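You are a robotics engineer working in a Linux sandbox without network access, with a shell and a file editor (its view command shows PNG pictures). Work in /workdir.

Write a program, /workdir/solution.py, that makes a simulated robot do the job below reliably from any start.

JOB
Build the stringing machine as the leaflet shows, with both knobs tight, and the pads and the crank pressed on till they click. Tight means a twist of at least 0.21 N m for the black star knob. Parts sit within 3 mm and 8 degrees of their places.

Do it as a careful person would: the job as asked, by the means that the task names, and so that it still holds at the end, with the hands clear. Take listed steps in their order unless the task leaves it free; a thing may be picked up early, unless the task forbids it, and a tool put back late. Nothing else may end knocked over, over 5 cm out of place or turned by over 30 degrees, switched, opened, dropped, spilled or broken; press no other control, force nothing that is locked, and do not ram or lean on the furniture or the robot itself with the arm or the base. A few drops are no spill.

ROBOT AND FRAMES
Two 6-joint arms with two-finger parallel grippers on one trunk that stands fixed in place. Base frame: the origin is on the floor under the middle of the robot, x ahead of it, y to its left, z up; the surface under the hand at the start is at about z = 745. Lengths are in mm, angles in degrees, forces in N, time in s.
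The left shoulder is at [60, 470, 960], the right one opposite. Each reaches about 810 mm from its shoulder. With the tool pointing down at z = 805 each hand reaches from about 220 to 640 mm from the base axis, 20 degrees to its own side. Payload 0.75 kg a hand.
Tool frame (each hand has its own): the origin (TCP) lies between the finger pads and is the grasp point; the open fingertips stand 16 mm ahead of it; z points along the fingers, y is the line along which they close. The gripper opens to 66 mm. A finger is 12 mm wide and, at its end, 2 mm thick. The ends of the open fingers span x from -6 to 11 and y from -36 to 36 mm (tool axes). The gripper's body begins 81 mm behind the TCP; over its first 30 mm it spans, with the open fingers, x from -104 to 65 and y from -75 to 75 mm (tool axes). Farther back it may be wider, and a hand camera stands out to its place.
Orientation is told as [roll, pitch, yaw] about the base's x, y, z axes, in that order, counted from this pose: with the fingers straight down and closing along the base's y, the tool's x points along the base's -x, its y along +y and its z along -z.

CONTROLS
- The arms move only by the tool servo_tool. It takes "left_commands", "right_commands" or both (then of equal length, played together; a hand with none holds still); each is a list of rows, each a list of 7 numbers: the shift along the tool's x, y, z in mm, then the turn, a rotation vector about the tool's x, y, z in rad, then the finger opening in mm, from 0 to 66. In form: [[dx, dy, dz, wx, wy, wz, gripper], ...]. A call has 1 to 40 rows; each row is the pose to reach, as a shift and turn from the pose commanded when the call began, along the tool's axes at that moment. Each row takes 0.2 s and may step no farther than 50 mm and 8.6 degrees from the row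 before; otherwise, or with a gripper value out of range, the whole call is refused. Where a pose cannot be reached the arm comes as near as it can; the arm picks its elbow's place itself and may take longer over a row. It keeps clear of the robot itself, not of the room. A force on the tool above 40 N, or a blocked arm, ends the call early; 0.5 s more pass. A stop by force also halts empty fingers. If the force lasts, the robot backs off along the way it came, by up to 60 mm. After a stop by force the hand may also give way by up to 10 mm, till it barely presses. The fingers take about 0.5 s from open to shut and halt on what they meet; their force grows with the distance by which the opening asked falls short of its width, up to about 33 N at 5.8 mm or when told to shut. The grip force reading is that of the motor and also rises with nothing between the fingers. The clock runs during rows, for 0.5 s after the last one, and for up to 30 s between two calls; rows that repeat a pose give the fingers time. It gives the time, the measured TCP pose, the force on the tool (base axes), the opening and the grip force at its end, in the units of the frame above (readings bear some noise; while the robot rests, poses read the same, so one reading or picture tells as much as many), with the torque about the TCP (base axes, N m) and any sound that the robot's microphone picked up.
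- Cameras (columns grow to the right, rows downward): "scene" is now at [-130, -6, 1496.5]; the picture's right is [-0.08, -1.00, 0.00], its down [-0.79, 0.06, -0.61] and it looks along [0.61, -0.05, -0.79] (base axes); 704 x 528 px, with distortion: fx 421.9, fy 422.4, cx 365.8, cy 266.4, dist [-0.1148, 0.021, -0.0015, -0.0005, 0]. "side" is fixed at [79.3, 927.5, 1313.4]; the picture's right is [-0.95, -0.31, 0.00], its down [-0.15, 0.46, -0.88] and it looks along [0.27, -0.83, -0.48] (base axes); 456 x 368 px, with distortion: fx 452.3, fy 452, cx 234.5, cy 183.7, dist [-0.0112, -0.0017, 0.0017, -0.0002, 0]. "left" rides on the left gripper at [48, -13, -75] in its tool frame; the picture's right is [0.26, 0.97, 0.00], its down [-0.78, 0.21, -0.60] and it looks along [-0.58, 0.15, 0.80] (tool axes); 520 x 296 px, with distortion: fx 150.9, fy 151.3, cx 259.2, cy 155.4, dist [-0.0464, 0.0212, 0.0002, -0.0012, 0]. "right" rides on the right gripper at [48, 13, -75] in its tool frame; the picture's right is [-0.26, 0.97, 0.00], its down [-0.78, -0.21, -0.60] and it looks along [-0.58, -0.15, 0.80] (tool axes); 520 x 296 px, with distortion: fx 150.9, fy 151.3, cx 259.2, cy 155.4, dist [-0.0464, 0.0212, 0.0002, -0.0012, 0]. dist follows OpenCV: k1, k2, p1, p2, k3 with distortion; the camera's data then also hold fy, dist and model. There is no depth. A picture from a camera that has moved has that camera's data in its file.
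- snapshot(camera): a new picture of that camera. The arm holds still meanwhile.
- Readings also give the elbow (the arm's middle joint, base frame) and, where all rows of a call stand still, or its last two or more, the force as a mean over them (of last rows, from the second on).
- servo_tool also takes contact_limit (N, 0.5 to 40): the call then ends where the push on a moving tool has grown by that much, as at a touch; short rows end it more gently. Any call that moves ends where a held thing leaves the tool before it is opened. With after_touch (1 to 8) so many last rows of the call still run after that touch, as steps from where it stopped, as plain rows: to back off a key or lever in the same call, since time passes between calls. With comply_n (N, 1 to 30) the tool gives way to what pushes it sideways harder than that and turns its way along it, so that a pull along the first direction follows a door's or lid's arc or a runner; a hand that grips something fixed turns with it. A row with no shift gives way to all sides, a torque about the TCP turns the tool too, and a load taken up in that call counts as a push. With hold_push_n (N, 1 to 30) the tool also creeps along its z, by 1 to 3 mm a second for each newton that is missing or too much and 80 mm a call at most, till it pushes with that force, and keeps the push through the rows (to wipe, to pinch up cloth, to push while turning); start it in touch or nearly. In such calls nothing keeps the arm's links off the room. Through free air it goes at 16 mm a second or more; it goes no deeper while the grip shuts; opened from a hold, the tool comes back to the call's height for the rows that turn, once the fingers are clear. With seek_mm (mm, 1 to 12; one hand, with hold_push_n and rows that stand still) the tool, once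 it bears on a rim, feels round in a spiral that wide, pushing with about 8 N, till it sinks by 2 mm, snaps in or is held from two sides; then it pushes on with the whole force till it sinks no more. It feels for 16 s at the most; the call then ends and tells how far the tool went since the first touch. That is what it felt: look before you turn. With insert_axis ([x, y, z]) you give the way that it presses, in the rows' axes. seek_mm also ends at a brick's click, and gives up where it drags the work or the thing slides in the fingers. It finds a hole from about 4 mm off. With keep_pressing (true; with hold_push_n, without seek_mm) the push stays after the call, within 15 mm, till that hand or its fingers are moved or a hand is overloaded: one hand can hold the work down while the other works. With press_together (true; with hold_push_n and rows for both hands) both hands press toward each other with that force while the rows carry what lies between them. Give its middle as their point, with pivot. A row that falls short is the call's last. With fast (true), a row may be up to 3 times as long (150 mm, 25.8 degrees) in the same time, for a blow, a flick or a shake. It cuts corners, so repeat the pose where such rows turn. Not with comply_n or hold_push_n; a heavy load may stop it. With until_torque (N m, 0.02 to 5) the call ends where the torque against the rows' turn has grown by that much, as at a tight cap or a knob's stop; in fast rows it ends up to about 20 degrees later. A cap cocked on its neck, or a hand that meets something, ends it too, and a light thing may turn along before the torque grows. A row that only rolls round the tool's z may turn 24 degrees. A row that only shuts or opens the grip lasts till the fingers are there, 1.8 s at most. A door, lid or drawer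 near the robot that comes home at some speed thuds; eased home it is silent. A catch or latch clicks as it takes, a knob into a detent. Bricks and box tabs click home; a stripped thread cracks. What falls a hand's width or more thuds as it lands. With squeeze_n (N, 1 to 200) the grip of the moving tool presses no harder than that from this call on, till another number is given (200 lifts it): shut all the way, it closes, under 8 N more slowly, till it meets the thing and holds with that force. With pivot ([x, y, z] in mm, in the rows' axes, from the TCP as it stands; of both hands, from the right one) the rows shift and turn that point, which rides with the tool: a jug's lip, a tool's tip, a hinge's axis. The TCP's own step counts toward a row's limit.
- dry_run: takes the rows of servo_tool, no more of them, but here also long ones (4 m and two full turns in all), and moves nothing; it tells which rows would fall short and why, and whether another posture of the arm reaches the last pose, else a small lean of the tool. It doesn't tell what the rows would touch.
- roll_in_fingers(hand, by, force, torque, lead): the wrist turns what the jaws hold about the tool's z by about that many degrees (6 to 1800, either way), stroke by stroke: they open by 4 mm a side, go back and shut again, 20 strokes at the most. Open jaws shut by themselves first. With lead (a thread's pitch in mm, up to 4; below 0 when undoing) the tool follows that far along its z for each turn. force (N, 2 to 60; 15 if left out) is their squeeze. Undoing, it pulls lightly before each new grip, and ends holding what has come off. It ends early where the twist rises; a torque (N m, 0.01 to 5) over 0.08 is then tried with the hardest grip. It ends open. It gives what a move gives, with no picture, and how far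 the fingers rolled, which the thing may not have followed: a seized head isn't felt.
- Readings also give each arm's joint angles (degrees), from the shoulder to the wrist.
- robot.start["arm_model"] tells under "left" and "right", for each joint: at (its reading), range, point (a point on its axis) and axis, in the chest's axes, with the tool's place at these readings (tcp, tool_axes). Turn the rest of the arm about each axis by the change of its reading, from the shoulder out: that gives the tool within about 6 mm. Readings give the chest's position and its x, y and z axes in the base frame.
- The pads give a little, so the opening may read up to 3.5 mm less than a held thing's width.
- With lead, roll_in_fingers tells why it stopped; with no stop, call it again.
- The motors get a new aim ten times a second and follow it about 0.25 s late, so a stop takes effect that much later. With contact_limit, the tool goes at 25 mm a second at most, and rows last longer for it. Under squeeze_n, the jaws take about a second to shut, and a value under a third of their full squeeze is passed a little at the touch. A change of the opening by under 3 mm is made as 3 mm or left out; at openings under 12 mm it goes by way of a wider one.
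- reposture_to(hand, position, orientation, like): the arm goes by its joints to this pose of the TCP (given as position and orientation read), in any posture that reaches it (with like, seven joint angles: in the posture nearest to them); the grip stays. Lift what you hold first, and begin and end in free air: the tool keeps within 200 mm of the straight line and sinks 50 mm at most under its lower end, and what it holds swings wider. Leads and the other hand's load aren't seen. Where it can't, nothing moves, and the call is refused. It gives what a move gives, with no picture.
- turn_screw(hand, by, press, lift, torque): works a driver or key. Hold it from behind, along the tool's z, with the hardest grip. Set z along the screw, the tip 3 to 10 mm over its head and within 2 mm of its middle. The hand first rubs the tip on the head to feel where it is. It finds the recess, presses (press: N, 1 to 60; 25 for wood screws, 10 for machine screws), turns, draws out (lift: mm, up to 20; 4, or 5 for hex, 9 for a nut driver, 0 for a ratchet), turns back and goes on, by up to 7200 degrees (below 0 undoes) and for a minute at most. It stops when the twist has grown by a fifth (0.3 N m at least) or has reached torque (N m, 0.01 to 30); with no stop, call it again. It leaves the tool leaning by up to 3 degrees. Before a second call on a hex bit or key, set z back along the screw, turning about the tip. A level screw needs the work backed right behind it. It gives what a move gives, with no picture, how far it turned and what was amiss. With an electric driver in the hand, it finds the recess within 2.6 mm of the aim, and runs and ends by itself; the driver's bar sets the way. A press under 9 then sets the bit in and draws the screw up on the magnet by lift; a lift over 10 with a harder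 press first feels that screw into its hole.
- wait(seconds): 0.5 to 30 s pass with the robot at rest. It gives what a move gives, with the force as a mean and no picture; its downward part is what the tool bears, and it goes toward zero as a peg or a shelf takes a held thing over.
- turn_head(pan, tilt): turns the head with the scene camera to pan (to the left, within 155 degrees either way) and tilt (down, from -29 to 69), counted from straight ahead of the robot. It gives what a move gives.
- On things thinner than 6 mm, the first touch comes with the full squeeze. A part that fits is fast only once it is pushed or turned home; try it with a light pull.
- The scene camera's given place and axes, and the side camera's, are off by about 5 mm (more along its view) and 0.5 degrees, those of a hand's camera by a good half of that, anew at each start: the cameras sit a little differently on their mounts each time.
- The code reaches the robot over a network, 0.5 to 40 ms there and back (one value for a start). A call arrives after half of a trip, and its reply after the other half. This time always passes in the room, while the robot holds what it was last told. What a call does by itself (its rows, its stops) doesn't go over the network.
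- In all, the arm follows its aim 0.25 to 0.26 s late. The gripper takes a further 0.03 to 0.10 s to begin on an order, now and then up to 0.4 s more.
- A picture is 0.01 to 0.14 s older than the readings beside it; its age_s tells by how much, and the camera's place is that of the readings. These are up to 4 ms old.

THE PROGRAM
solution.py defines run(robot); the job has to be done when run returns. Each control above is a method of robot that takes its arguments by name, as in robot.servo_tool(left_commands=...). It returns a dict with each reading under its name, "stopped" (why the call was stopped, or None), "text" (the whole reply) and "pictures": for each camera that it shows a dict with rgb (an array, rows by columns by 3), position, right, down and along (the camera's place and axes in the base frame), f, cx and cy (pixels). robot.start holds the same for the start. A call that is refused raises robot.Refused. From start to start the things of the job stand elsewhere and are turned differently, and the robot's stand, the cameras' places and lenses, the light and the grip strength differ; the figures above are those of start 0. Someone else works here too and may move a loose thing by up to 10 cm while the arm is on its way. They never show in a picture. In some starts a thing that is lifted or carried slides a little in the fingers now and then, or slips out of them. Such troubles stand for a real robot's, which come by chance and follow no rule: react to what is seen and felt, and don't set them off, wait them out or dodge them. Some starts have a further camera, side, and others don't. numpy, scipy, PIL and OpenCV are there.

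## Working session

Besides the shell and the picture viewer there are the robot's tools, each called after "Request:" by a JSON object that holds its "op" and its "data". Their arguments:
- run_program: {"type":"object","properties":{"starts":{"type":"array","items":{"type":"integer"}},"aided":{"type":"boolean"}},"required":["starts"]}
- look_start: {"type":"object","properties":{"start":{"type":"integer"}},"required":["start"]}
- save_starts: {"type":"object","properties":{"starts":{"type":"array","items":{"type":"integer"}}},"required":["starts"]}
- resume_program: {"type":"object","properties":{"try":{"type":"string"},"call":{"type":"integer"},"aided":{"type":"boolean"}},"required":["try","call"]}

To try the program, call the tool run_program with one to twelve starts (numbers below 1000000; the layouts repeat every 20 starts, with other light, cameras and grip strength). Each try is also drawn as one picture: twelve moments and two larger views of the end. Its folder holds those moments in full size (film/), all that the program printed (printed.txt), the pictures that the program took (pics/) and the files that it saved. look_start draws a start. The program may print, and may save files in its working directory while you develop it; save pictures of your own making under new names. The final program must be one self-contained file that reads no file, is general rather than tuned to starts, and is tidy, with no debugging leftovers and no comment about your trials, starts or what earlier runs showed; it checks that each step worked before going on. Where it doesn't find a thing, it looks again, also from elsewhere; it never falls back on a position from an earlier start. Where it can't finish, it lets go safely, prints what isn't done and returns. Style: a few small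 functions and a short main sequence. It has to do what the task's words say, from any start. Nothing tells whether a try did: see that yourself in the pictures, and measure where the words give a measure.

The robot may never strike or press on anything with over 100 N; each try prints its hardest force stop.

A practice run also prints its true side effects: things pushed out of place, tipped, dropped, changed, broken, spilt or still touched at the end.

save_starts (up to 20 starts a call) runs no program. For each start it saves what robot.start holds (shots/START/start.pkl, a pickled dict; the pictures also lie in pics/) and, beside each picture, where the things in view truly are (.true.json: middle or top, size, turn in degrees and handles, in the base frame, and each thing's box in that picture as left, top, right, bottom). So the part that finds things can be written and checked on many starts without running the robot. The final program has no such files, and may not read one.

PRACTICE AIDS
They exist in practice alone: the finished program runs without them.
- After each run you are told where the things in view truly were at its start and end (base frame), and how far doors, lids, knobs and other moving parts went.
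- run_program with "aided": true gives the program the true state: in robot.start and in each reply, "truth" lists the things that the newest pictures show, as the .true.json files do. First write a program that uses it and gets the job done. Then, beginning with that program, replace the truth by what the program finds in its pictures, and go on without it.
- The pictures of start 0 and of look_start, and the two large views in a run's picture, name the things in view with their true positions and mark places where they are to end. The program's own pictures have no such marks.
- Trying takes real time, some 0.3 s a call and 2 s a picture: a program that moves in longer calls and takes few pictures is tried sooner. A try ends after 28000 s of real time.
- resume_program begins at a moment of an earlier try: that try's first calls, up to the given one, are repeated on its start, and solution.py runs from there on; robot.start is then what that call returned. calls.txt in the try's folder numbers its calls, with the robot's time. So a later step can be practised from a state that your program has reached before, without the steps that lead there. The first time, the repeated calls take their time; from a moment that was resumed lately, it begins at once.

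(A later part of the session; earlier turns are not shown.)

```bash
cd /workdir && cat src/i_plan.py src/j_steps.py
```

```text
# ---------------------------------------------------------------- choosing grips

HAND_CORNERS = np.vstack([carry(body.pose, body.shape.corners) for body in hand_at(np.eye(4), 50)])
HAND_CORNERS = HAND_CORNERS[ConvexHull(HAND_CORNERS).vertices]


def backed_off(tool, by):
    """The tool raised within the plane of its fingers."""
    return shifted(tool, by * unit(Z - tool[2, 1] * tool[:3, 1]))


def lifting(tool, by):
    """The hand at the tool pose and raised from there."""
    return hand_at(tool, 50) + hand_at(backed_off(tool, by), 50)


def strain(joints, load=0.0):
    """A cost for postures near the joints' ends or with the arm stretched, the more so under a load."""
    spare, bend = leeway(joints), joints[..., 2] / DEG
    cost = np.maximum(0, 1 - spare / 20) ** 2 * 8 + abs(joints[..., 5]) / 3
    return np.where(spare > 0, cost + np.maximum(0, 55 - bend) / 8 + load * np.maximum(0, 78 - bend) / 20, np.inf)


def crowding(hand, other_hand):
    apart = clearance(hand, other_hand, 55)
    return (55 - apart) ** 2 / 200 if apart > 18 else np.inf


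class Station:
    """A place for a part in its equally good poses, and the cost of each arm's each grip there.

    The costs first count the arm's posture only; check adds what the things nearby take of the room.
    beside holds the other hand, if that will be near; swings are headings in degrees that will do as well.
    """

    def __init__(self, world, part, at, rise, taking, side=0, beside=(), grips=None, swings=(0,)):
        self.world, self.part, self.taking, self.beside = world, part, taking, beside
        self.grips = grips or part.kind.grips
        self.poses = np.concatenate([at @ flat(0, 0, 0, swing * DEG) @ part.kind.likes for swing in swings])
        self.tools = self.poses[:, None] @ self.grips.poses
        lean = np.degrees(np.arccos(np.clip(-self.tools[..., 2, 2], -1, 1)))
        lowest = (self.tools[..., 2, :3] @ HAND_CORNERS.T).min(-1) + self.tools[..., 2, 3]
        fair = (lean < 72) & (lowest > TABLE + 0.8) & (abs(self.tools[..., 2, 1]) < 0.6)
        self.costs, self.openings = np.full((2, *lean.shape), np.inf), {}
        for costs, arm in zip(self.costs, world.arms):
            if arm.side * side >= 0:
                low, high = (arm.joints_to(self.tools[fair] + pose(Z * up) - np.eye(4)) for up in (0, rise))
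                costs[fair] = np.maximum(strain(low, self.grips.load), strain(high, self.grips.load)) + (lean[fair] / 22) ** 2
                costs += self.grips.load * max(0, (arm.reach(at) - 560) / 4 if taking else (arm.reach(at) - 600) / 20)
        self.costs += np.repeat(np.sqrt(np.abs(swings)) * 0.7, part.kind.turns)[:, None]

    def check(self, index):
        """Finds the best opening for one arm, pose and grip, and charges for a lack of room."""
        world, tool, best = self.world, self.tools[index[1:]], (np.inf, None)
        own, others = [Body(self.part.shape, self.poses[index[1]])], [b for b in world.loose if b is not self.part]
        for extra, charge in ((18, 0), (12, 1), (7, 4)) if self.taking else ((9, 0),):
            opening = min(self.grips.widths[index[2]] + extra, OPEN)
            housing, *fingers = hand_at(tool, opening)
            wide = world.room([housing], [self.part], 16)
            flanks = [finger for up in (3, 12, 24) for finger in hand_at(backed_off(tool, up), opening)[1:]]
            beside = world.room(flanks, [self.part], 3.8) if wide > 4 else 0
            if beside > 1.5 and world.room(fingers, [self.part], 1) > 0.6 and clearance(flanks, own, 2) > 1:
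                around = clearance(fingers, others, 8)
                best = min(best, (charge + (16 - wide) ** 2 / 20 + (3.8 - beside) * 3 + (8 - around) ** 2 / 8, opening))
            if wide <= 4 or best[0] <= charge + 1:
                break
        barred = best[1] is not None and not all(world.arms[index[0]].may_go(backed_off(tool, up)) for up in (0, 60))
        self.costs[index] += best[0] + crowding(lifting(tool, 50), self.beside) + 60 * barred + world.staleness(tool)
        self.openings[index] = best[1]

    def choice(self, arm, grip):
        return arm, int(self.costs[arm, :, grip].argmin()), grip

    def best(self, *others):
        """The cheapest arm, pose and grip, counting their costs at the other stations too."""
        while True:
            costs = self.costs + sum(other.costs for other in others)
            index = tuple(map(int, np.unravel_index(costs.argmin(), costs.shape)))
            if np.isinf(costs[index]):
                raise Setback(f"no hand can get at the {self.part.kind.name}")
            unchecked = [station for station in (self, *others) if index not in station.openings]
            if not unchecked:
                return index
            unchecked[0].check(index)


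def free_spots(world, part, near):
    """Level places with room round them: the nearest to the given spot and a few more, spread out."""
    spots = table_spots(world, spacing=25)
    local = carry(inverse(world.base.pose), spots)
    spots = spots[(abs(local[:, :2] - [60, -35]) < [460, 165]).all(1) & (spots[:, 0] > 250)]
    rim = level(circle(min(part.shape.radius, 90) + 12, sides=12), 0)
    spots = np.array([np.r_[spot[:2], world.ground(spot + rim)[0]] for spot in spots if not np.ptp(world.ground(spot + rim))])
    things = np.vstack([carry(b.pose, b.shape.points) for b in world.things([part, *world.boards]) + world.furniture])
    gaps = cKDTree(things[:, :2]).query(spots[:, :2])[0] - part.shape.radius
    chosen = []
    for k in np.argsort(np.linalg.norm(spots - near, axis=1) / 8 - np.minimum(gaps, 70)):
        if gaps[k] > 12 and len(chosen) < 7 and all(np.linalg.norm(spots[k] - other) > 70 + 15 * len(chosen) for other in chosen):
            chosen.append(spots[k])
    return chosen


def stops_for(world, part, near, **options):
    """Stations where the part can be set down and taken anew."""
    kind, stops = part.kind, []
    for spot, rest in itertools.product(free_spots(world, part, near), kind.steady_rests):
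        period = 360 // kind.turns if abs(rest[2, 2]) > 0.9 else 360
        for yaw in range(0, period, 30):
            at = shifted(laid(kind.shape, spin(Z * yaw * DEG) @ rest, 0), spot)
            if kind.shape.radius < 90 or world.room([Body(kind.shape, shifted(at, Z * 12))], [part], 10) > 9:
                stops.append(Station(world, part, at, 55, True, **options))
    return stops


def best_chain(source, goal, stops):
    """The cost and the cheapest legs (from, to, arm, grip) that take a part to its goal, set down at stops on the way."""
    costs = source.grips.costs
    least = {station: station.costs.min(1) for station in (source, goal, *stops)}
    while True:
        ahead = [(least[goal] + costs, None)]
        table = np.array([least[stop] for stop in stops])
        for _ in range(2 if stops else 0):
            onward = table + (table + ahead[-1][0]).min((1, 2), keepdims=True) + 8
            ahead.append((onward.min(0) + costs / 4, onward.argmin(0)))
        totals = [(least[source] + cost).min() for cost, _ in ahead]
        if np.isinf(min(totals)):
            return np.inf, []
        legs, here = [], source
        for cost, via in ahead[int(np.argmin(totals))::-1]:
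            arm, grip = np.unravel_index((least[here] + cost).argmin(), cost.shape)
            legs.append((here, goal if via is None else stops[via[arm, grip]], int(arm), int(grip)))
            here = legs[-1][1]
        unchecked = [(station, station.choice(*leg[2:])) for leg in legs for station in leg[:2]
                     if station.choice(*leg[2:]) not in station.openings]
        if not unchecked:
            return min(totals), legs
        station, index = unchecked[0]
        station.check(index)
        least[station] = station.costs.min(1)


def next_leg(world, part, goal):
    """The first leg of the part's way to its goal, and the cost of the whole way."""
    source = Station(world, part, part.pose, 60, True)
    cost, legs = best_chain(source, goal, [])
    if cost > 18:
        cost, legs = best_chain(source, goal, stops_for(world, part, part.middle()))
    return cost, legs


def drawn_back(tool, by):
    """The tool raised and drawn back along its fingers."""
    return shifted(tool, by * unit(Z - tool[:3, 2]))


def poke_at(world, arm, spot, keep_off=(), without=()):
    """The cost and the tool pose that set the shut fingertips on the spot, well away from the bodies in keep_off."""
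    choices, best = [], (np.inf, None)
    for out, aside, roll in itertools.product(range(-6, 67, 6), range(-40, 41, 10), range(-165, 166, 30)):
        axes = hand_axes(arm, spot, out, aside, roll)
        tips = np.array([[x, y, FINGER_TIP] for x in (1, 10.5) for y in (2, -2)]) @ axes.T
        tool = pose(spot - tips[tips[:, 2] < tips[:, 2].min() + 1].mean(0), axes)
        cost = strain(arm.joints_to(np.array([tool, drawn_back(tool, 40)]))).max()
        choices.append((cost + (np.arccos(-axes[2, 2]) / (25 * DEG)) ** 2 + world.staleness(tool), tool))
    for cost, tool in sorted(choices, key=lambda choice: choice[0]):
        if cost >= best[0]:
            break
        housing, *fingers = hand_at(shifted(tool, Z * 5), 0)
        wide = world.room([housing], without, 25)
        if wide > 10 and world.room(fingers, without, 5) > 3.5:
            cost += (25 - wide) ** 2 / 40 + (40 - clearance([housing, *fingers], keep_off, 40)) ** 2 / 200
            best = min(best, (cost, tool), key=lambda choice: choice[0])
    return best


def holding_pose(world, arm, work):
    """Where the arm can hold the bar down so that it doesn't tip while the other hand presses at work, or None."""
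    beyond_pin = carry(inverse(world.base.pose), work)[0] > 0
    spots = [(-22, 0, DECK + 26)] if beyond_pin else [(28, 0, DECK + 26), (*BUSH, DECK + 45.7)]
    for spot in carry(world.base.pose, spots):
        tool = poke_at(world, arm, spot, [Body(WORK_ROOM, pose(work))])[1]
        if tool is not None:
            return tool
    return None


class Strokes:
    """A way for a hand to turn a knob clockwise round its stud, through span degrees at a time."""

    STEP, SPARE, OPENING = 6.0, 18.0, 48.0

    def __init__(self, seat, lean, span):
        axes = spin(Y * lean * DEG) @ POINTING_DOWN
        self.seat, self.span = seat, span
        self.grip = pose(-axes @ [PAD_MIDDLE, 0, FINGER_TIP - 9], axes)
        self.grip[2, 3] = 9.5 - (FINGER @ axes[2]).min()

    def tool(self, angle, height):
        return self.seat @ flat(0, 0, height, -angle * DEG) @ self.grip

    def arc(self, start, end, height):
        count = int(np.ceil(abs(end - start) / self.STEP))
        return np.array([self.tool(angle, height) for angle in np.linspace(start, end, count + 1)])

    def angle(self, tool):
        turn = -yaw_of(inverse(self.seat) @ tool @ inverse(self.grip)) / DEG
        return self.span / 2 + wrapped(turn - self.span / 2, 360)

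    def swept(self):
        tools = (*self.arc(0, self.span + self.SPARE, 0)[::3], self.tool(0, 45))
        return [body for tool in tools for body in hand_at(tool, self.OPENING)]


def plan_strokes(world, arm, knob, seat, beside):
    """The best strokes for a knob at its seat that keep clear of the other hand beside it."""
    choices = []
    for span, lean, start in itertools.product((180, 120, 60), range(-48, 49, 8), range(0, 360, 10)):
        strokes = Strokes(seat @ flat(0, 0, 0, start * DEG), lean, span)
        joints = arm.joints_to(np.array([strokes.tool(0, 45), *strokes.arc(0, span + strokes.SPARE, 8)]))
        haste = abs(np.diff(joints[1:], axis=0)).max() / DEG
        if haste < 20:
            choices.append((strain(joints).max() + (lean / 14) ** 2 + 600 / span + 3 * max(haste - 14, 0), strokes))
    best = (np.inf, None)
    for cost, strokes in sorted(choices, key=lambda choice: choice[0]):
        if cost + 1 >= best[0]:
            break
        if world.room(strokes.swept(), [knob], 3) > 2:
            best = min(best, (cost + crowding(strokes.swept(), beside), strokes), key=lambda choice: choice[0])
    if best[1] is None:
        raise Setback("no way to turn the knob was found")
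    return best[1]


# ---------------------------------------------------------------- the leaflet

PITCH = 1.25
TIGHT = 0.62  # N m as read, of which up to 0.2 are the joints' friction


class Step:
    """A part's place on the base or on an earlier step's part.

    entries are the heights over its seat at which it meets a tip or a shoulder; play is how far it can turn there.
    locks is the step whose part it keeps from turning. Up to the height in low it counts as seated; glare makes
    a pale part look nearer than it is.
    """

    def __init__(self, kind, on, at, entries, play=0.5, locks=None):
        self.kind, self.on, self.at, self.entries, self.play, self.locks = KINDS[kind], on, at, entries, play, locks
        self.clicks, self.screws = kind in ("pad", "crank"), kind == "knob"
        self.low = 5.5 if self.kind.colour == PALE else 2.6
        self.part, self.fast, self.done = None, False, False

    def parent(self, world):
        return self.on.part if self.on else world.base

    def seat(self, world):
        return self.parent(world).pose @ self.at

    def mouth(self, world):
        """The place over which the part starts down: its seat, or for the pin the hole in the bar."""
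        return self.locks.part.pose @ inverse(self.locks.at) @ self.at if self.kind.name == "pin" else self.seat(world)

    def hold(self, world, part, offset):
        """Counts the part as built, at an offset from its seat."""
        self.part, part.parent, part.guess = part, self.parent(world), self.at @ offset
        part.pose = self.seat(world) @ offset
        part.sure = sureness([0.5, 0.5, 0.05], [0.05, 0.05, self.play])
        world.built.append(part)

    def take_back(self, world):
        """Counts the part as a loose one again."""
        part, self.part = self.part, None
        part.parent, part.sure, part.even, part.inspected = None, None, False, True
        world.built.remove(part)
        world.loose.append(part)

    def side(self, world):
        """The side of the arm that has to do it while the other holds the bar down; 0 if that needs no holding."""
        return np.sign(self.seat(world)[1, 3] - world.base.pose[1, 3]) if self.on else 0


def leaflet():
    bar = Step("bar", None, flat(0, 0, DECK + 12), (24,), 1.5)
    forks = [Step("fork", bar, flat(x, 0, 59, np.pi * (x > 0)), (23, 8), 3) for x in (-POST, POST)]
    return [Step("ring", None, flat(0, 0, DECK), (36,)), bar, Step("pin", None, flat(*BUSH, DECK + 3.7), (22, 8.3), locks=bar),
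            *(Step("tower", bar, flat(x, 0, 14), (68, 53), 3) for x in (-POST, POST)), *forks,
            *(Step("knob", bar, flat(fork.at[0, 3], 0, 68.2), (14,), 8, fork) for fork in forks),
            *(Step("pad", fork, flat(*pin, 9.2), (13,)) for fork in forks[::-1] for pin in FORK_PINS),
            Step("wheel", None, flat(*SPINDLE, DECK + 46), (54, 43.5)),
            Step("drum", None, flat(*SPINDLE, DECK + 56.2), (44, 33)),
            Step("crank", None, flat(*SPINDLE, DECK + 90), (10,), 3)]
```

```bash
cd /workdir && ls runs/058_start201/pics/*.png | sed 's/.*\///' | sort -n | awk -F_ '$1>1080' | tr '\n' ' '; echo; cat rv.py | head -60; cat dbg.py; cat fake.py | head -60
```

```text
1082_right.png 1084_right.png 1091_left.png 1097_left.png 1101_right.png 1104_left.png 1106_left.png 1108_left.png 1110_left.png 1113_right.png 1115_right.png 1122_left.png 1129_left.png 1136_left.png 1139_left.png 1141_left.png 1151_right.png 1168_right.png 1174_right.png 1190_right.png 1192_right.png 1196_left.png 1199_left.png 1210_left.png 1217_left.png 1223_left.png 1241_left.png 1243_left.png 1245_left.png 1247_left.png 1249_left.png 1251_left.png 1253_left.png 1256_left.png 1261_right.png 1264_left.png 1266_left.png 1268_left.png 1270_left.png 1272_left.png 1274_left.png 1276_left.png 1278_left.png 1280_left.png 1282_left.png 1284_left.png 1286_left.png 1288_left.png 1290_left.png 1292_left.png 1294_left.png 1296_left.png 1298_left.png 1300_left.png 1302_left.png 1304_left.png 1308_left.png 1310_left.png 1312_left.png 1314_left.png 1317_left.png 1319_left.png 1324_right.png 1326_right.png 1328_right.png 1330_right.png 1332_right.png 1334_right.png 1336_right.png 1338_right.png 1340_right.png 1342_right.png 1345_left.png 1347_left.png 1351_right.png 1353_right.png 1356_right.png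 1369_left.png 1373_right.png 1377_left.png 1379_left.png 1389_left.png 1393_right.png 1396_left.png 1398_left.png 1408_left.png 1412_right.png 1415_left.png 1417_left.png 1427_left.png 1431_right.png 1434_left.png 1436_left.png 1446_left.png 1451_right.png 1454_left.png 1456_left.png 1466_left.png 1470_right.png 1473_left.png 1475_left.png 1485_left.png 1489_right.png 1492_left.png 1494_left.png 1504_left.png 1508_right.png 1511_left.png 1513_left.png 1523_left.png 1528_right.png 1531_left.png 1533_left.png 1543_left.png 1547_right.png 1550_left.png 1552_left.png 1562_left.png 1566_right.png 1569_left.png 1571_left.png 1581_left.png 1585_right.png 1588_left.png 1590_left.png 
from off import *
import json,sys
def load_run(run):
    d=glob.glob(f'/workdir/runs/{run}*')[0];k=pickle.load(open(d+'/views.pkl','rb'));js=sorted(glob.glob(d+'/pics/*_left.json')+glob.glob(d+'/pics/*_right.json'))
    P=[(j,json.load(open(j))) for j in js if not os.path.basename(j).startswith('000')]
    for e in k['views']:
        c=[(j,p) for j,p in P if np.abs(np.array(p['position'])-e['told'][:3,3]).max()<.06]
        e['src']=c[0] if c else None
    return k
def view_of(e):
    j,p=e['src'];v=View(dict(p,rgb=cv2.imread(j[:-5]+'.png')[:,:,::-1].copy()));v.pose=v.guess=e['pose'];v.tool,v.gap,v.joints=e['tool'],e['gap'],e['joints']
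    v.blockers=[Body(FINGERS[s], v.tool @ pose((0, s * v.gap / 2, 0)), margin=2.5) for s in (1, -1)];return v
def bodies_of(k,e):
    B=[Body(BASE,k['base'])]+[Body(KINDS[p[0]].shape,p[1]) for p in e['loose']+e['built']];h=e['held'][e['hand']=='right']
    if h: B.append(Body(KINDS[h[0]].shape,e['pose']@inverse(nudged(camera_mount(1 if e['hand']=='left' else -1),k['errors'][e['hand']=='right'][12:]))@h[1]))
    return B
def world_of(k,e):
    from fake import dry_world
    w,_=dry_world(0);w.base=Body(BASE,k['base']);w.boards=[Body(BOARDS[s],p) for s,p in zip((1,-1),k['boards'])];w.furniture=[Body(s,p) for s,p in zip((PLATE,LEAFLET),k['fur'])]
    for a,x in zip(w.arms,k['errors']): a.errors=x
    for n,p,m,ev,i in e['loose']: q=Part(KINDS[n],p);q.merit,q.even,q.inspected=m,ev,i;w.loose.append(q)
    w.built=[Part(KINDS[n],p) for n,p in e['built']];return w
if __name__=='__main__':
    k=load_run(sys.argv[1]);lo,hi=int(sys.argv[2]),int(sys.argv[3]);z=float(sys.argv[4]) if len(sys.argv)>4 else 1
    E=[e for e in k['views'] if lo<=e['n']<=hi and e['src']];box=(130,20,390,280) if z>1 else None
    grid([draw(view_of(e),bodies_of(k,e) if len(sys.argv)<6 else [],int(z),box,tag='%d %s'%(e['n'],e['hand'])) for e in E],min(len(E),3),'v/rv.png')

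# ======== development harness (not part of the final program)
import pickle,time,builtins,traceback,resource
np.set_printoptions(precision=1,suppress=True,linewidth=200)
RESUME=None
TR=open('trace.txt','w');VIEWS=[];D=[1,1,1,57.3,57.3,57.3];G={}
NAMES={'white bearing ring':'ring','turntable bar':'bar','yellow lock pin':'pin','black tower':'tower','support fork':'fork','toothed wheel':'wheel','green string drum':'drum','black star knob':'knob','red side pad':'pad','winding crank':'crank'}
class Spy:
    def __init__(s,r): s.r=r;s.start=r.start;s.Refused=r.Refused;s.n=RESUME[1] if RESUME else 0;s.t=0;s.truth=[];s.np=0
    def __getattr__(s,n):
        f=getattr(s.r,n)
        def g(**k):
            s.n+=1
            try: rep=f(**k)
            except s.Refused as e: s.n-=1;tr('REFUSED',n,e);raise
            s.t=rep.get('t',s.t);s.truth=rep.get('truth',s.truth) if n=='snapshot' else s.truth
            ex=[l.replace('the commanded pose is now the measured one','').replace('tool went since the first touch','').replace('it sank and bears again, or is held from two sides','sank').replace('stopped in row','stop')[:130] for l in rep['text'].split('\n') if not l.startswith(('t:','left','right','chest','head','stops so far'))]
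            if ex and n!='snapshot': tr('   >',*ex)
            return rep
        return g
def tr(*a): builtins.print('%d/%.0f'%(G['r'].n,G['r'].t),*a,file=TR,flush=True)
def print(*a): builtins.print(G['r'].n,*a);tr('PRINT',*a)
def lean(t): return int(np.degrees(np.arccos(np.clip(-t[2,2],-1,1))))
def truth(name,near):
    w=G['w'];off=w.furniture[0].pose[:3,3]*[1,1,0];ts=[t for t in G['r'].truth if NAMES.get(t['name'])==name]
    if not ts: return ''
    t=min(ts,key=lambda t:np.linalg.norm(t['centre']+off-near));return 'T%s y%.0f t%.0f'%(t['centre']+off-near,t['yaw'],t['tilt'])
def wrap(owner,name,after):
    f=globals()[name] if owner is None else getattr(owner,name)
    def g(*a,**k):
        pre=after.pre(*a) if hasattr(after,'pre') else None
        r=f(*a,**k);after(r,*a,**({'pre':pre} if hasattr(after,'pre') else {}));return r
    globals().__setitem__(name,g) if owner is None else setattr(owner,name,g)
def barturn(w): b=G['steps'][1].part;return wrapped(yaw_of(inverse(w.base.pose)@b.pose),np.pi)/DEG if b else 0
def F(a): return 'F%s'%np.array(a.reading('contact_force'))
def snapshot_world(w): return dict(loose=[(p.kind.name,p.pose,p.merit,p.even,p.inspected) for p in w.loose],built=[(p.kind.name,p.pose) for p in w.built],held=[(a.held.kind.name,a.in_hand) if a.held else None for a in w.arms])
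class Lite:
    def __init__(s,v): s.v=v
    def freeze(s):
        if s.v is not None: v=s.v;s.d=dict(pose=v.pose,tool=v.tool,gap=v.gap,joints=v.joints,told=v.told);s.v=None
def _look(v,a):
    VIEWS.append((G['r'].n,a.name,Lite(v),snapshot_world(G['w'])))
    if G['w'].furniture:
        for e in VIEWS[:-4]: e[2].freeze()
wrap(Arm,'look',_look)
CALLS=[]
def _play(r,a,*x):
    for b in (a,a.other): CALLS.append((G['r'].n,b.side,b is a,b.adrift,b.load,b.aim,b.joints,np.r_[b.reading('contact_force'),b.reading('ft_torque')],b.reading('joint angles')))
wrap(Arm,'play',_play)
wrap(None,'merit',lambda r,*a:(G.__setitem__('m',r),G.setdefault('ms',[]).append(r)))
wrap(None,'take',lambda r,w,a,s,i:tr('take',s.part.kind.name,a.name,r,'merit %.2f lean %d open %d gap %.1f'%(G['m'],lean(s.tools[i[1:]]),s.openings[i],a.gap),s.part.middle()))
wrap(None,'inspect',lambda r,w,p:tr('inspect',p.kind.name,'%.2f'%p.merit,p.even,p.middle(),p.pose[:3,2],truth(p.kind.name,p.middle())))
def _sight(r,w,a,pre): at=r@a.tool()@a.in_hand;g=gap_between(at,r@a.tool()@a.as_taken)*D;G['sight']='moved %s/%.0f %s bar %.1f'%(g[:3],np.linalg.norm(g[3:]),truth(a.held.kind.name,carry(at,a.held.shape.middle)),yaw_of(inverse(w.base.pose)@w.built[1].pose)/DEG if 0 else barturn(w));VIEWS[-1][3].update(snapshot_world(w))
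_sight.pre=lambda *a:0
wrap(None,'sight',_sight)
def _peck(r,a,t,ab,lv,f): tr('  peck' if f else '  feel',G.pop('sight',''),'lean',lean(t),'set',G.pop('set',''),'end',gap_between(a.tool(),t)[:2],'lv %.0f'%lv,r if r is None else '%.1f'%(r-lv))
wrap(None,'peck',_peck)
wrap(Arm,'settle',lambda r,a,t,w=0:G.update(set=gap_between(a.tool(),t)[:2]))
wrap(Arm,'settle',lambda r,a,t,w=0:r or tr('  settle failed',gap_between(a.tool(),t)*D))
wrap(None,'lower',lambda r,a,t,s:tr(' lower',r,gap_between(a.tool(),t)*D,F(a)))
wrap(None,'press',lambda r,a,l:tr(' press',r,F(a)))
wrap(Arm,'bear_down',lambda r,a,f:tr('  bear',a.name,f,F(a)) if f>5 or a.clicked or a.reading('contact_force')[2]>24 else None)
wrap(None,'put',lambda r,w,a,at:tr('put',G.pop('sight',''),at[:3,3],at[:3,2]))
def _gauge(r,w,s,pre): tr('gauge',s.kind.name,'%.1f'%r,gap_between(inverse(s.seat(w))@s.part.pose,np.eye(4))*D,'m %.2f'%max(G['ms'][pre:]),truth(s.kind.name,s.part.middle()));VIEWS[-1][3].update(snapshot_world(w));VIEWS[-2][3].update(snapshot_world(w))
_gauge.pre=lambda *a:len(G.get('ms',[]))
wrap(None,'gauge',_gauge)
wrap(None,'tighten',lambda r,a,s,h:tr(' tighten',r,'h %.1f'%h,'M %.2f'%a.reading('ft_torque')[2],'gap',a.gap,'angle %.0f'%s.angle(a.tool())))
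wrap(None,'plan_strokes',lambda r,*a:tr('strokes',r.span,lean(r.grip)))
wrap(None,'straighten',lambda r,*a:r or tr('straightened'))
def _found(r,w,v,s,f,pre): tr('found',len(v),'views',[(p.kind.name,*p.middle().round().astype(int).tolist(),round(float(p.merit),2)) for p in w.loose if p not in pre],'missing',[k.name for k in w.missing()])
_found.pre=lambda w,*a:list(w.loose)
wrap(None,'find_parts',_found)
def save_state(w,steps):
    d=dict(base=w.base.pose,boards=[b.pose for b in w.boards],fur=[b.pose for b in w.furniture],last=w.last_seen,arms=[{k:getattr(a,k) for k in ('errors','picture_offset','aim','trim','way','opening','adrift')} for a in w.arms],
           steps=[(s.fast,s.done,(s.part.pose,s.part.guess) if s.part else None) for s in steps],**snapshot_world(w))
    pickle.dump(d,open('state_%d.pkl'%G['r'].n,'wb'))
def load_state(w,steps,fn):
    d=pickle.load(open(fn,'rb'));w.base=Body(BASE,d['base']);w.boards=[Body(BOARDS[s],p) for s,p in zip((1,-1),d['boards'])];w.furniture=[Body(s,p) for s,p in zip((PLATE,LEAFLET),d['fur'])];w.last_seen=d['last']
    for a,e in zip(w.arms,d['arms']): a.__dict__.update(e)
    for n,p,m,e,i in d['loose']: q=Part(KINDS[n],p);q.merit,q.even,q.inspected=m,e,i;w.loose.append(q)
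    for s,(f,dn,p) in zip(steps,d['steps']):
        s.fast,s.done=f,dn
        if p: s.hold(w,Part(s.kind,p[0]),inverse(s.at)@p[1]);s.part.pose=p[0]
_persist,_leaflet,_World,_survey,_run=persist,leaflet,World,survey,run
def persist(w,action,*a,**k):
    if action is advance:
        if a[0].done: return True
        save_state(w,G['steps']);tr('=====',a[0].kind.name)
    return _persist(w,action,*a,**k)
def leaflet(): G['steps']=_leaflet();return G['steps']
def World(r): G['w']=_World(r);return G['w']
def survey(w):
    if RESUME: load_state(w,G['steps'],'/workdir/runs/%s/state_%d.pkl'%RESUME)
    else: _survey(w)
def run(robot):
    r=G['r']=Spy(robot);t0=time.time()
    if RESUME: r.start=dict(r.start,pictures={h:{'position':[0,0,0]} for h in ('left','right')})
    try: _run(r)
    except Exception: tr(traceback.format_exc());raise
    finally:
        w=G['w'];pickle.dump(dict(base=w.base and w.base.pose,boards=[b.pose for b in w.boards],fur=[b.pose for b in w.furniture],calls=CALLS,errors=[a.errors for a in w.arms],views=[v.freeze() or dict(n=n,hand=h,**v.d,**s) for n,h,v,s in VIEWS]),open('views.pkl','wb'))
        builtins.print('calls',r.n,'robot %.0f s'%r.t,'real %.0f s'%(time.time()-t0),'MB',resource.getrusage(resource.RUSAGE_SELF).ru_maxrss//1024)
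def _cb(r,w,pre): tr('check_base moved %.1f'%abs(carry(w.base.pose-pre,BASE.corners)).max(),[int(np.degrees(np.arccos(-unit(w.base.pose[:3,3]-e[2].v.pose[:3,3])[2]))) for e in VIEWS[-2:] if e[2].v is not None])
_cb.pre=lambda w:w.base.pose.copy()
wrap(_World,'check_base',_cb)
from off import *
LAY=pickle.load(open('/workdir/layouts.pkl','rb'))
class DryArm(Arm):
    def __init__(s,name,pic):
        s.name=name;s.side=1 if name=='left' else -1;s.errors=np.zeros(18);s.gap=66;s.pic=pic;s.opening=66;s.held=s.in_hand=None;s.load=0;s.joints=parked(s.side);s.pressing=0;s.adrift=False
    def follow(s,c,pace=1): s.joints=c[-1];return True
    def may_go(s,tool): return clearance(hand_at(tool,40),[Body(PLATE,np.eye(4))],20)>11
    def look(s):
        w=View(s.pic);w.joints=s.joints;w.gap=66;s.place_view(w);return w
def dry_world(s):
    st=pickle.load(open(f'/workdir/shots/{s}/start.pkl','rb'));w=World.__new__(World);w.arms=[DryArm(n,st['pictures'][n]) for n in ('left','right')]
    w.arms[0].other,w.arms[1].other=w.arms[::-1];B,boards,T=LAY[s];w.base=Body(BASE,B);w.boards=[Body(BOARDS[k],p) for k,p in zip((1,-1),boards)]
    w.furniture=[Body(PLATE,np.eye(4)),Body(LEAFLET,B)];w.loose=[];w.built=[];w.helper=None;w.other_hand=[];w.tried_grips=[];return w,T
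```

```bash
cd /workdir && cat src/h_kinds.py; cat src/d_shapes.py; cat xf.py
```

```text
# ---------------------------------------------------------------- kinds of parts and where to take them

PAD_MIDDLE = 2.0
FINGER_TIP = 16.0


def grip_at(spot, across, width, depths, cost=0.0, flips=(1,), middle=PAD_MIDDLE):
    """Grips (tool pose in the part's frame, width, cost) that close across a spot, coming from all sides."""
    across = np.array(across, float)
    for flip, angle, (rank, depth) in itertools.product(flips, range(0, 360, 10), enumerate(depths)):
        along = spin(across * angle * DEG) @ (X if across[2] else -Z)
        axes = np.array([np.cross(across * flip, along), across * flip, along]).T
        yield pose(spot - axes @ [middle, 0, FINGER_TIP - depth], axes), width, cost + 0.7 * rank


class Grips:
    """Those of the grips that leave the hand clear of the shape; load is the weight in N that they bear."""

    def __init__(self, shape, grips, load=0.0, room=1.5):
        own, self.load = [Body(shape, np.eye(4))], load
        grips = [grip for grip in grips if clearance(hand_at(grip[0], grip[1] + 9), own, 3) > room]
        self.poses, self.widths, self.costs = (np.array([grip[k] for grip in grips]) for k in range(3))


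class Kind:
    """turns is how many times the part looks the same in a full turn; rests are the other ways that it can lie.

    paint gives its colour and the number of the solid that has it.
    """

    def __init__(self, name, shape, count, paint, turns, grips, rests=()):
        self.name, self.shape, self.count, self.turns, self.rests = name, shape, count, turns, [np.eye(3), *rests]
        self.grips = Grips(shape, itertools.chain(*grips), 7.0 * (shape is BAR))
        self.reversible, self.disc = name in ("ring", "tower", "wheel", "drum"), name in ("ring", "wheel")
        self.steady_rests = self.rests[:1] if self.disc else self.rests[name == "pin":]
        self.likes = np.array([flat(0, 0, 0, 2 * np.pi * k / turns) for k in range(turns)])
        self.colour, (planes, middle, radius) = paint[0], shape.solids[paint[1]]
        points = middle + np.random.default_rng(0).uniform(-radius - 8, radius + 8, (40000, 3))
        depth = (points @ planes[:, :3].T + planes[:, 3]).max(1)
        self.core, self.halo = points[depth < -2][:30], points[(depth > 5) & (depth < 8)][:50]


ROUND, BOTH = 24, (1, -1)
RED, YELLOW, GREEN, BLACK, PALE, BROWN = range(6)
ON_SIDE, ON_HEAD = spin(Y * 90 * DEG), spin(Y * 180 * DEG)
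KINDS = {kind.name: kind for kind in (
    Kind("bar", BAR, 1, (PALE, 0), 2, [grip_at((0, 0, 7), Y, 48, (5, 3.5, 2))]),
    Kind("fork", FORK, 2, (PALE, 0), 1, [grip_at((-8, 0, 4.6), X, 56, (3, 1.5), 0, BOTH),
                                         grip_at((-29, 0, 4.6), Y, 28, (3, 1.5), 12, BOTH),
                                         *(grip_at((18, 38 * k, 4.6), (0.8, -0.6 * k, 0), 21.5, (3,), 40, BOTH) for k in BOTH)]),
    Kind("wheel", WHEEL, 1, (YELLOW, 0), ROUND, [grip_at((0, 0, 5), Y, 55, (3.5, 2, 0.5))], [ON_SIDE]),
    Kind("ring", RING, 1, (PALE, 0), ROUND, [grip_at((0, 0, 6), Y, 54, (4, 2.5, 1))], [ON_SIDE]),
    Kind("tower", TOWER, 2, (BLACK, 0), 4, [grip_at((0, 0, 27), Y, 40, (12, 8))], [ON_SIDE]),
    Kind("drum", DRUM, 1, (GREEN, 1), ROUND, [grip_at((0, 0, 17), Y, 44, (15, 12))], [ON_SIDE]),
    Kind("crank", CRANK, 1, (BLACK, 2), 1,
         [grip_at((0, 0, 6), Y, 22, (4, 2.5), 0, BOTH), grip_at((50, 0, 26), X, 16, (7, 5, 3), 30, BOTH),
          grip_at((50, 0, 26), Y, 16, (7,), 30, BOTH)], [spin(X * 90 * DEG), spin(X * -90 * DEG)]),
    Kind("knob", KNOB, 2, (BLACK, 0), 6, [grip_at((0, 0, 15), Y, 28, (9, 6)), grip_at((0, 0, 15), X, 32, (9, 6), 6)],
         [ON_SIDE @ spin(Z * 90 * DEG), ON_HEAD]),
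    Kind("pin", PIN, 1, (YELLOW, 0), ROUND, [grip_at((0, 0, 32), Y, 20, (9, 7, 4))], [ON_SIDE, ON_HEAD]),
    Kind("pad", PAD, 4, (RED, 0), ROUND, [grip_at((0, 0, 11), Y, 18, (7, 5, 3)), grip_at((0, 0, 10), Z, 20, (6,), 30)],
         [ON_SIDE, ON_HEAD]),
    Kind("holder", HOLDER, 1, (BROWN, 0), ROUND, []))}


class Part(Body):
    def __init__(self, kind, at):
        super().__init__(kind.shape, at)
        self.kind, self.merit, self.even, self.inspected = kind, 0.0, True, False

    def plain(self):
        """Whether it was clearly seen to stand upright."""
        return self.merit > 0.55 and self.even and self.pose[2, 2] > 0.99

    def middle(self):
        return carry(self.pose, self.shape.middle)


# ---------------------------------------------------------------- the things of the job

TABLE = 745.0
BOARD = 9.0
DECK = 33.7
BUSH, SPINDLE, POST = (60, 0), (236.5, 0), 150
FORK_PINS = ((42, 70), (42, -70))

SLAB = prism(oblong(-165, 273.7, -59.4, 59.4), 3, DECK)
BASE = Shape(
    [SLAB, rod(7.8, DECK, DECK + 36), rod(10.7, DECK, DECK + 12, BUSH), rod(23.3, DECK, DECK + 6, SPINDLE),
     rod(15.3, DECK, DECK + 46, SPINDLE), rod(5.4, DECK, DECK + 89.5, SPINDLE),
     prism(square(8, SPINDLE), DECK + 89.5, DECK + 100)],
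    [(circle(4.3, BUSH, 16), DECK + 12, 1)]
    + [(circle(3.1, (x, y), 8), DECK + 0.5, 1) for x in (-146, 173.3) for y in (-44.8, 44.8)], spacing=4)
BOARDS = {1: Shape([prism(oblong(-165, 165, -99.7, 99.7), 0, BOARD)], spacing=6),
          -1: Shape([prism(oblong(-165, 165, -104.7, 104.7), 0, BOARD)], spacing=6)}


def through(outline, height):
    return [(outline, height, 1), (outline, 0, -1)]


def fork_arm(pin):
    way = unit(np.array([36, np.sign(pin[1]) * 50]))
    turns = np.linspace(-90, 90, 7) * DEG
    tip = pin + np.outer(np.cos(turns), way * 10.5) + np.outer(np.sin(turns), way[::-1] * [12, -12])
    return prism(np.r_[tip, np.array([[-8, 20], [17, 20]]) * np.sign(pin)], 0, 9.2)


RING = Shape([rod(27, 0, 12)], through(circle(8.3), 12))
BAR = Shape([prism(oblong(-170, 170, -24, 24), 0, 14)]
            + [solid for x in (-POST, POST) for solid in (prism(square(11.7, (x, 0)), 14, 67), rod(3.6, 67, 82, (x, 0)))],
            through(circle(8.3), 14) + through(circle(4.3, (60, 0), 16), 14) + through(circle(4.3, (-60, 0), 16), 14),
            spacing=3)
PIN = Shape([rod(10, 22.3, 42, chamfer=1.1), rod(3.8, 0, 22.3)])
TOWER = Shape([prism(square(40), 0, 45)], through(square(13), 45))
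FORK = Shape([prism(square(39.8), 0, 9.2), prism(oblong(-36, -20, -14, 14), 0, 9.2)]
             + [solid for pin in FORK_PINS for solid in (fork_arm(pin), rod(3.7, 9.2, 22, pin))], through(square(13), 9.2))
KNOB = Shape([prism(circle(14.2, sides=6), 8, 22), rod(8.7, 0, 8)], [(circle(3.7, sides=16), 0, -1)])
PAD = Shape([rod(9, 0, 20, chamfer=1.4)], [(circle(4, sides=16), 0, -1)])
WHEEL = Shape([rod(26, 0, 10.2)], through(circle(6.6, sides=16), 10.2))
DRUM = Shape([rod(22, 0, 4), rod(15, 4, 30), rod(22, 30, 34)], through(circle(6.1, sides=16), 34))
CRANK = Shape([prism(square(21.6), 0, 12.4), prism(oblong(10.8, 59.6, -7, 7), 0.6, 7.9), rod(8.2, 7.9, 39.6, (50.2, 0), 1.3)],
              through(square(9), 12.4))
HOLDER = Shape([rod(11.7, 0, 24)], [(circle(4.3, sides=16), 24, 1)])

FINGER = np.array([[10.5, 0, 16], [1, 0, 16], [10.5, 2, 16], [1, 2, 16], [27, 0, -42], [27, 10, -42], [-20, 0, -50],
                   [-20, 18, -50], [20, 20, -40]])
KNUCKLE = np.array([[x, y, z] for y in (0, 26) for x, z in
                    ((29, -46), (31, -52), (28, -58), (22, -81), (-24, -81), (-24, -50), (24, -42))])
FINGERS = {side: Shape([FINGER * [1, side, 1], KNUCKLE * [1, side, 1]], spacing=4) for side in (1, -1)}
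HOUSING = Shape([prism(oblong(-30, 30, -75, 75), -104, -81), prism(oblong(-32, 32, -40, 40), -225, -104),
                 prism(oblong(30, 65, -28, 28), -100, -66),
                 np.array([[x, y, z] for y in (-23, 23) for x, z in ((-30, -100), (-103, -94), (-113, -117), (-74, -137), (-30, -125))])],
                spacing=6)
PLATE = Shape([prism(oblong(-100, 181, -630, 630), 700, 834)] + [prism(oblong(-60, 175, y - 85, y + 85), 834, 866) for y in (470, -470)],
              spacing=12)
LEAFLET = Shape([np.array([[x, y, z] for x in (-170, 320) for y, z in ((165, 0), (265, 290), (400, 0))])], spacing=12)
WORK_ROOM = Shape([rod(30, 0, 90), rod(85, 90, 260)], spacing=20)

import os as _os
_rng=np.random.default_rng(int(_os.getcwd().split('start')[-1]) if 'start' in _os.getcwd() else 0)
_play3,_rows3=Arm.play,Arm.rows_to
def _rows(self,tools):
    d=_rows3(self,tools)
    if G.get('open_from') is not None:
        for row in list(d.values())[0][G.pop('open_from'):]: row[6]=float(min(self.width+9,66))
    return d
def _playx(self,aims,options):
    if self.held and G.get('carrying') is not self.as_taken:
        G['carrying']=self.as_taken
        p={'fork':.3,'tower':.3,'crank':.4,'wheel':.4,'bar':.3,'ring':.3,'drum':.3}.get(self.held.kind.name,0.04)
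        G['fall']=int(_rng.integers(2,13)) if _rng.random()<p else None
    if self.held and G.get('fall') is not None:
        if G['fall']<len(aims):
            k=G.pop('fall');G['open_from']=k;aims=(list(aims)+[aims[-1]]*3)[:k+3]
            _play3(self,aims,options);_play3(self,[self.aim]*3,{})
            tr('DROP',self.held.kind.name,self.tool()[:3,3],'gap',self.gap)
            return True
        G['fall']-=len(aims)
    return _play3(self,aims,options)
Arm.play,Arm.rows_to=_playx,_rows
```

```bash
cd /workdir && cat > mont.py <<'E'
import sys,cv2,numpy as np
d=sys.argv[1];names=sys.argv[2:];ims=[]
for n in names:
    import glob
    f=glob.glob(f'/workdir/runs/{d}/pics/{n}_*.png')[0];im=cv2.imread(f);im=cv2.resize(im,(520,296));cv2.putText(im,f.split('/')[-1],(4,14),0,.5,(0,255,255),1);ims.append(im)
while len(ims)%3: ims.append(np.zeros_like(ims[0]))
cv2.imwrite('v/mont.png',np.vstack([np.hstack(ims[i:i+3]) for i in range(0,len(ims),3)]))
E
python mont.py 058_start201 1190 1192 1196 1199 1210 1217 1223 1241 1243 1245 1247 1249 1251 1253 1256; sed -n 1185,1275p runs/058_start201/calls.txt | tr '\n' ';'
```

```text
1185 3173.4 s snapshot;1186 3182.8 s servo_tool;1187 3185.7 s servo_tool;1188 3185.7 s snapshot;1189 3194.4 s servo_tool;1190 3198.1 s servo_tool;1191 3206.3 s servo_tool;1192 3206.3 s snapshot;1193 3220.0 s servo_tool;1194 3224.5 s servo_tool;1195 3224.5 s snapshot;1196 3227.0 s servo_tool;1197 3227.0 s snapshot;1198 3229.5 s servo_tool;1199 3229.5 s snapshot;1200 3232.8 s servo_tool;1201 3232.8 s snapshot;1202 3236.1 s servo_tool;1203 3236.1 s snapshot;1204 3239.3 s servo_tool;1205 3239.3 s snapshot;1206 3243.0 s servo_tool;1207 3243.0 s snapshot;1208 3248.2 s servo_tool;1209 3248.2 s snapshot;1210 3255.5 s servo_tool;1211 3255.5 s snapshot;1212 3257.8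 s servo_tool;1213 3257.8 s snapshot;1214 3264.1 s servo_tool;1215 3264.1 s snapshot;1216 3269.1 s servo_tool;1217 3269.1 s snapshot;1218 3276.3 s servo_tool;1219 3276.3 s snapshot;1220 3284.6 s servo_tool;1221 3284.6 s snapshot;1222 3289.8 s servo_tool;1223 3289.8 s snapshot;1224 3292.5 s servo_tool;1225 3292.5 s snapshot;1226 3296.8 s servo_tool;1227 3296.8 s snapshot;1228 3302.7 s servo_tool;1229 3302.7 s snapshot;1230 3309.5 s servo_tool;1231 3309.5 s snapshot;1232 3315.7 s servo_tool;1233 3315.7 s snapshot;1234 3320.1 s servo_tool;1235 3320.1 s snapshot;1236 3320.2 s dry_run;1237 3328.9 s servo_tool;1238 3331.0 s servo_tool;1239 3331.0 s snapshot;1240 3335.9 s servo_tool;1241 3335.9 s snapshot;1242 3342.4 s servo_tool;1243 3342.4 s snapshot;1244 3349.6 s servo_tool;1245 3349.7 s snapshot;1246 3349.8 s dry_run;1247 3355.9 s servo_tool;1248 3355.9 s snapshot;1249 3360.6 s servo_tool;1250 3360.6 s snapshot;1251 3369.3 s servo_tool;1252 3373.4 s servo_tool;1253 3376.3 s servo_tool;1254 3376.3 s snapshot;1255 3378.8 s servo_tool;1256 3378.8 s snapshot;1257 3382.9 s servo_tool;1258 3382.9 s snapshot;1259 3387.0 s servo_tool;1260 3387.0 s snapshot;1261 3393.9 s servo_tool;1262 3393.9 s snapshot;1263 3396.0 s servo_tool;1264 3396.0 s snapshot;1265 3399.9 s servo_tool;1266 3399.9 s snapshot;1267 3401.8 s servo_tool;1268 3401.8 s snapshot;1269 3409.8 s servo_tool;1270 3409.8 s snapshot;1271 3415.7 s servo_tool;1272 3415.7 s snapshot;1273 3431.3 s servo_tool;1274 3438.1 s servo_tool;1275 3438.1 s snapshot;
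```

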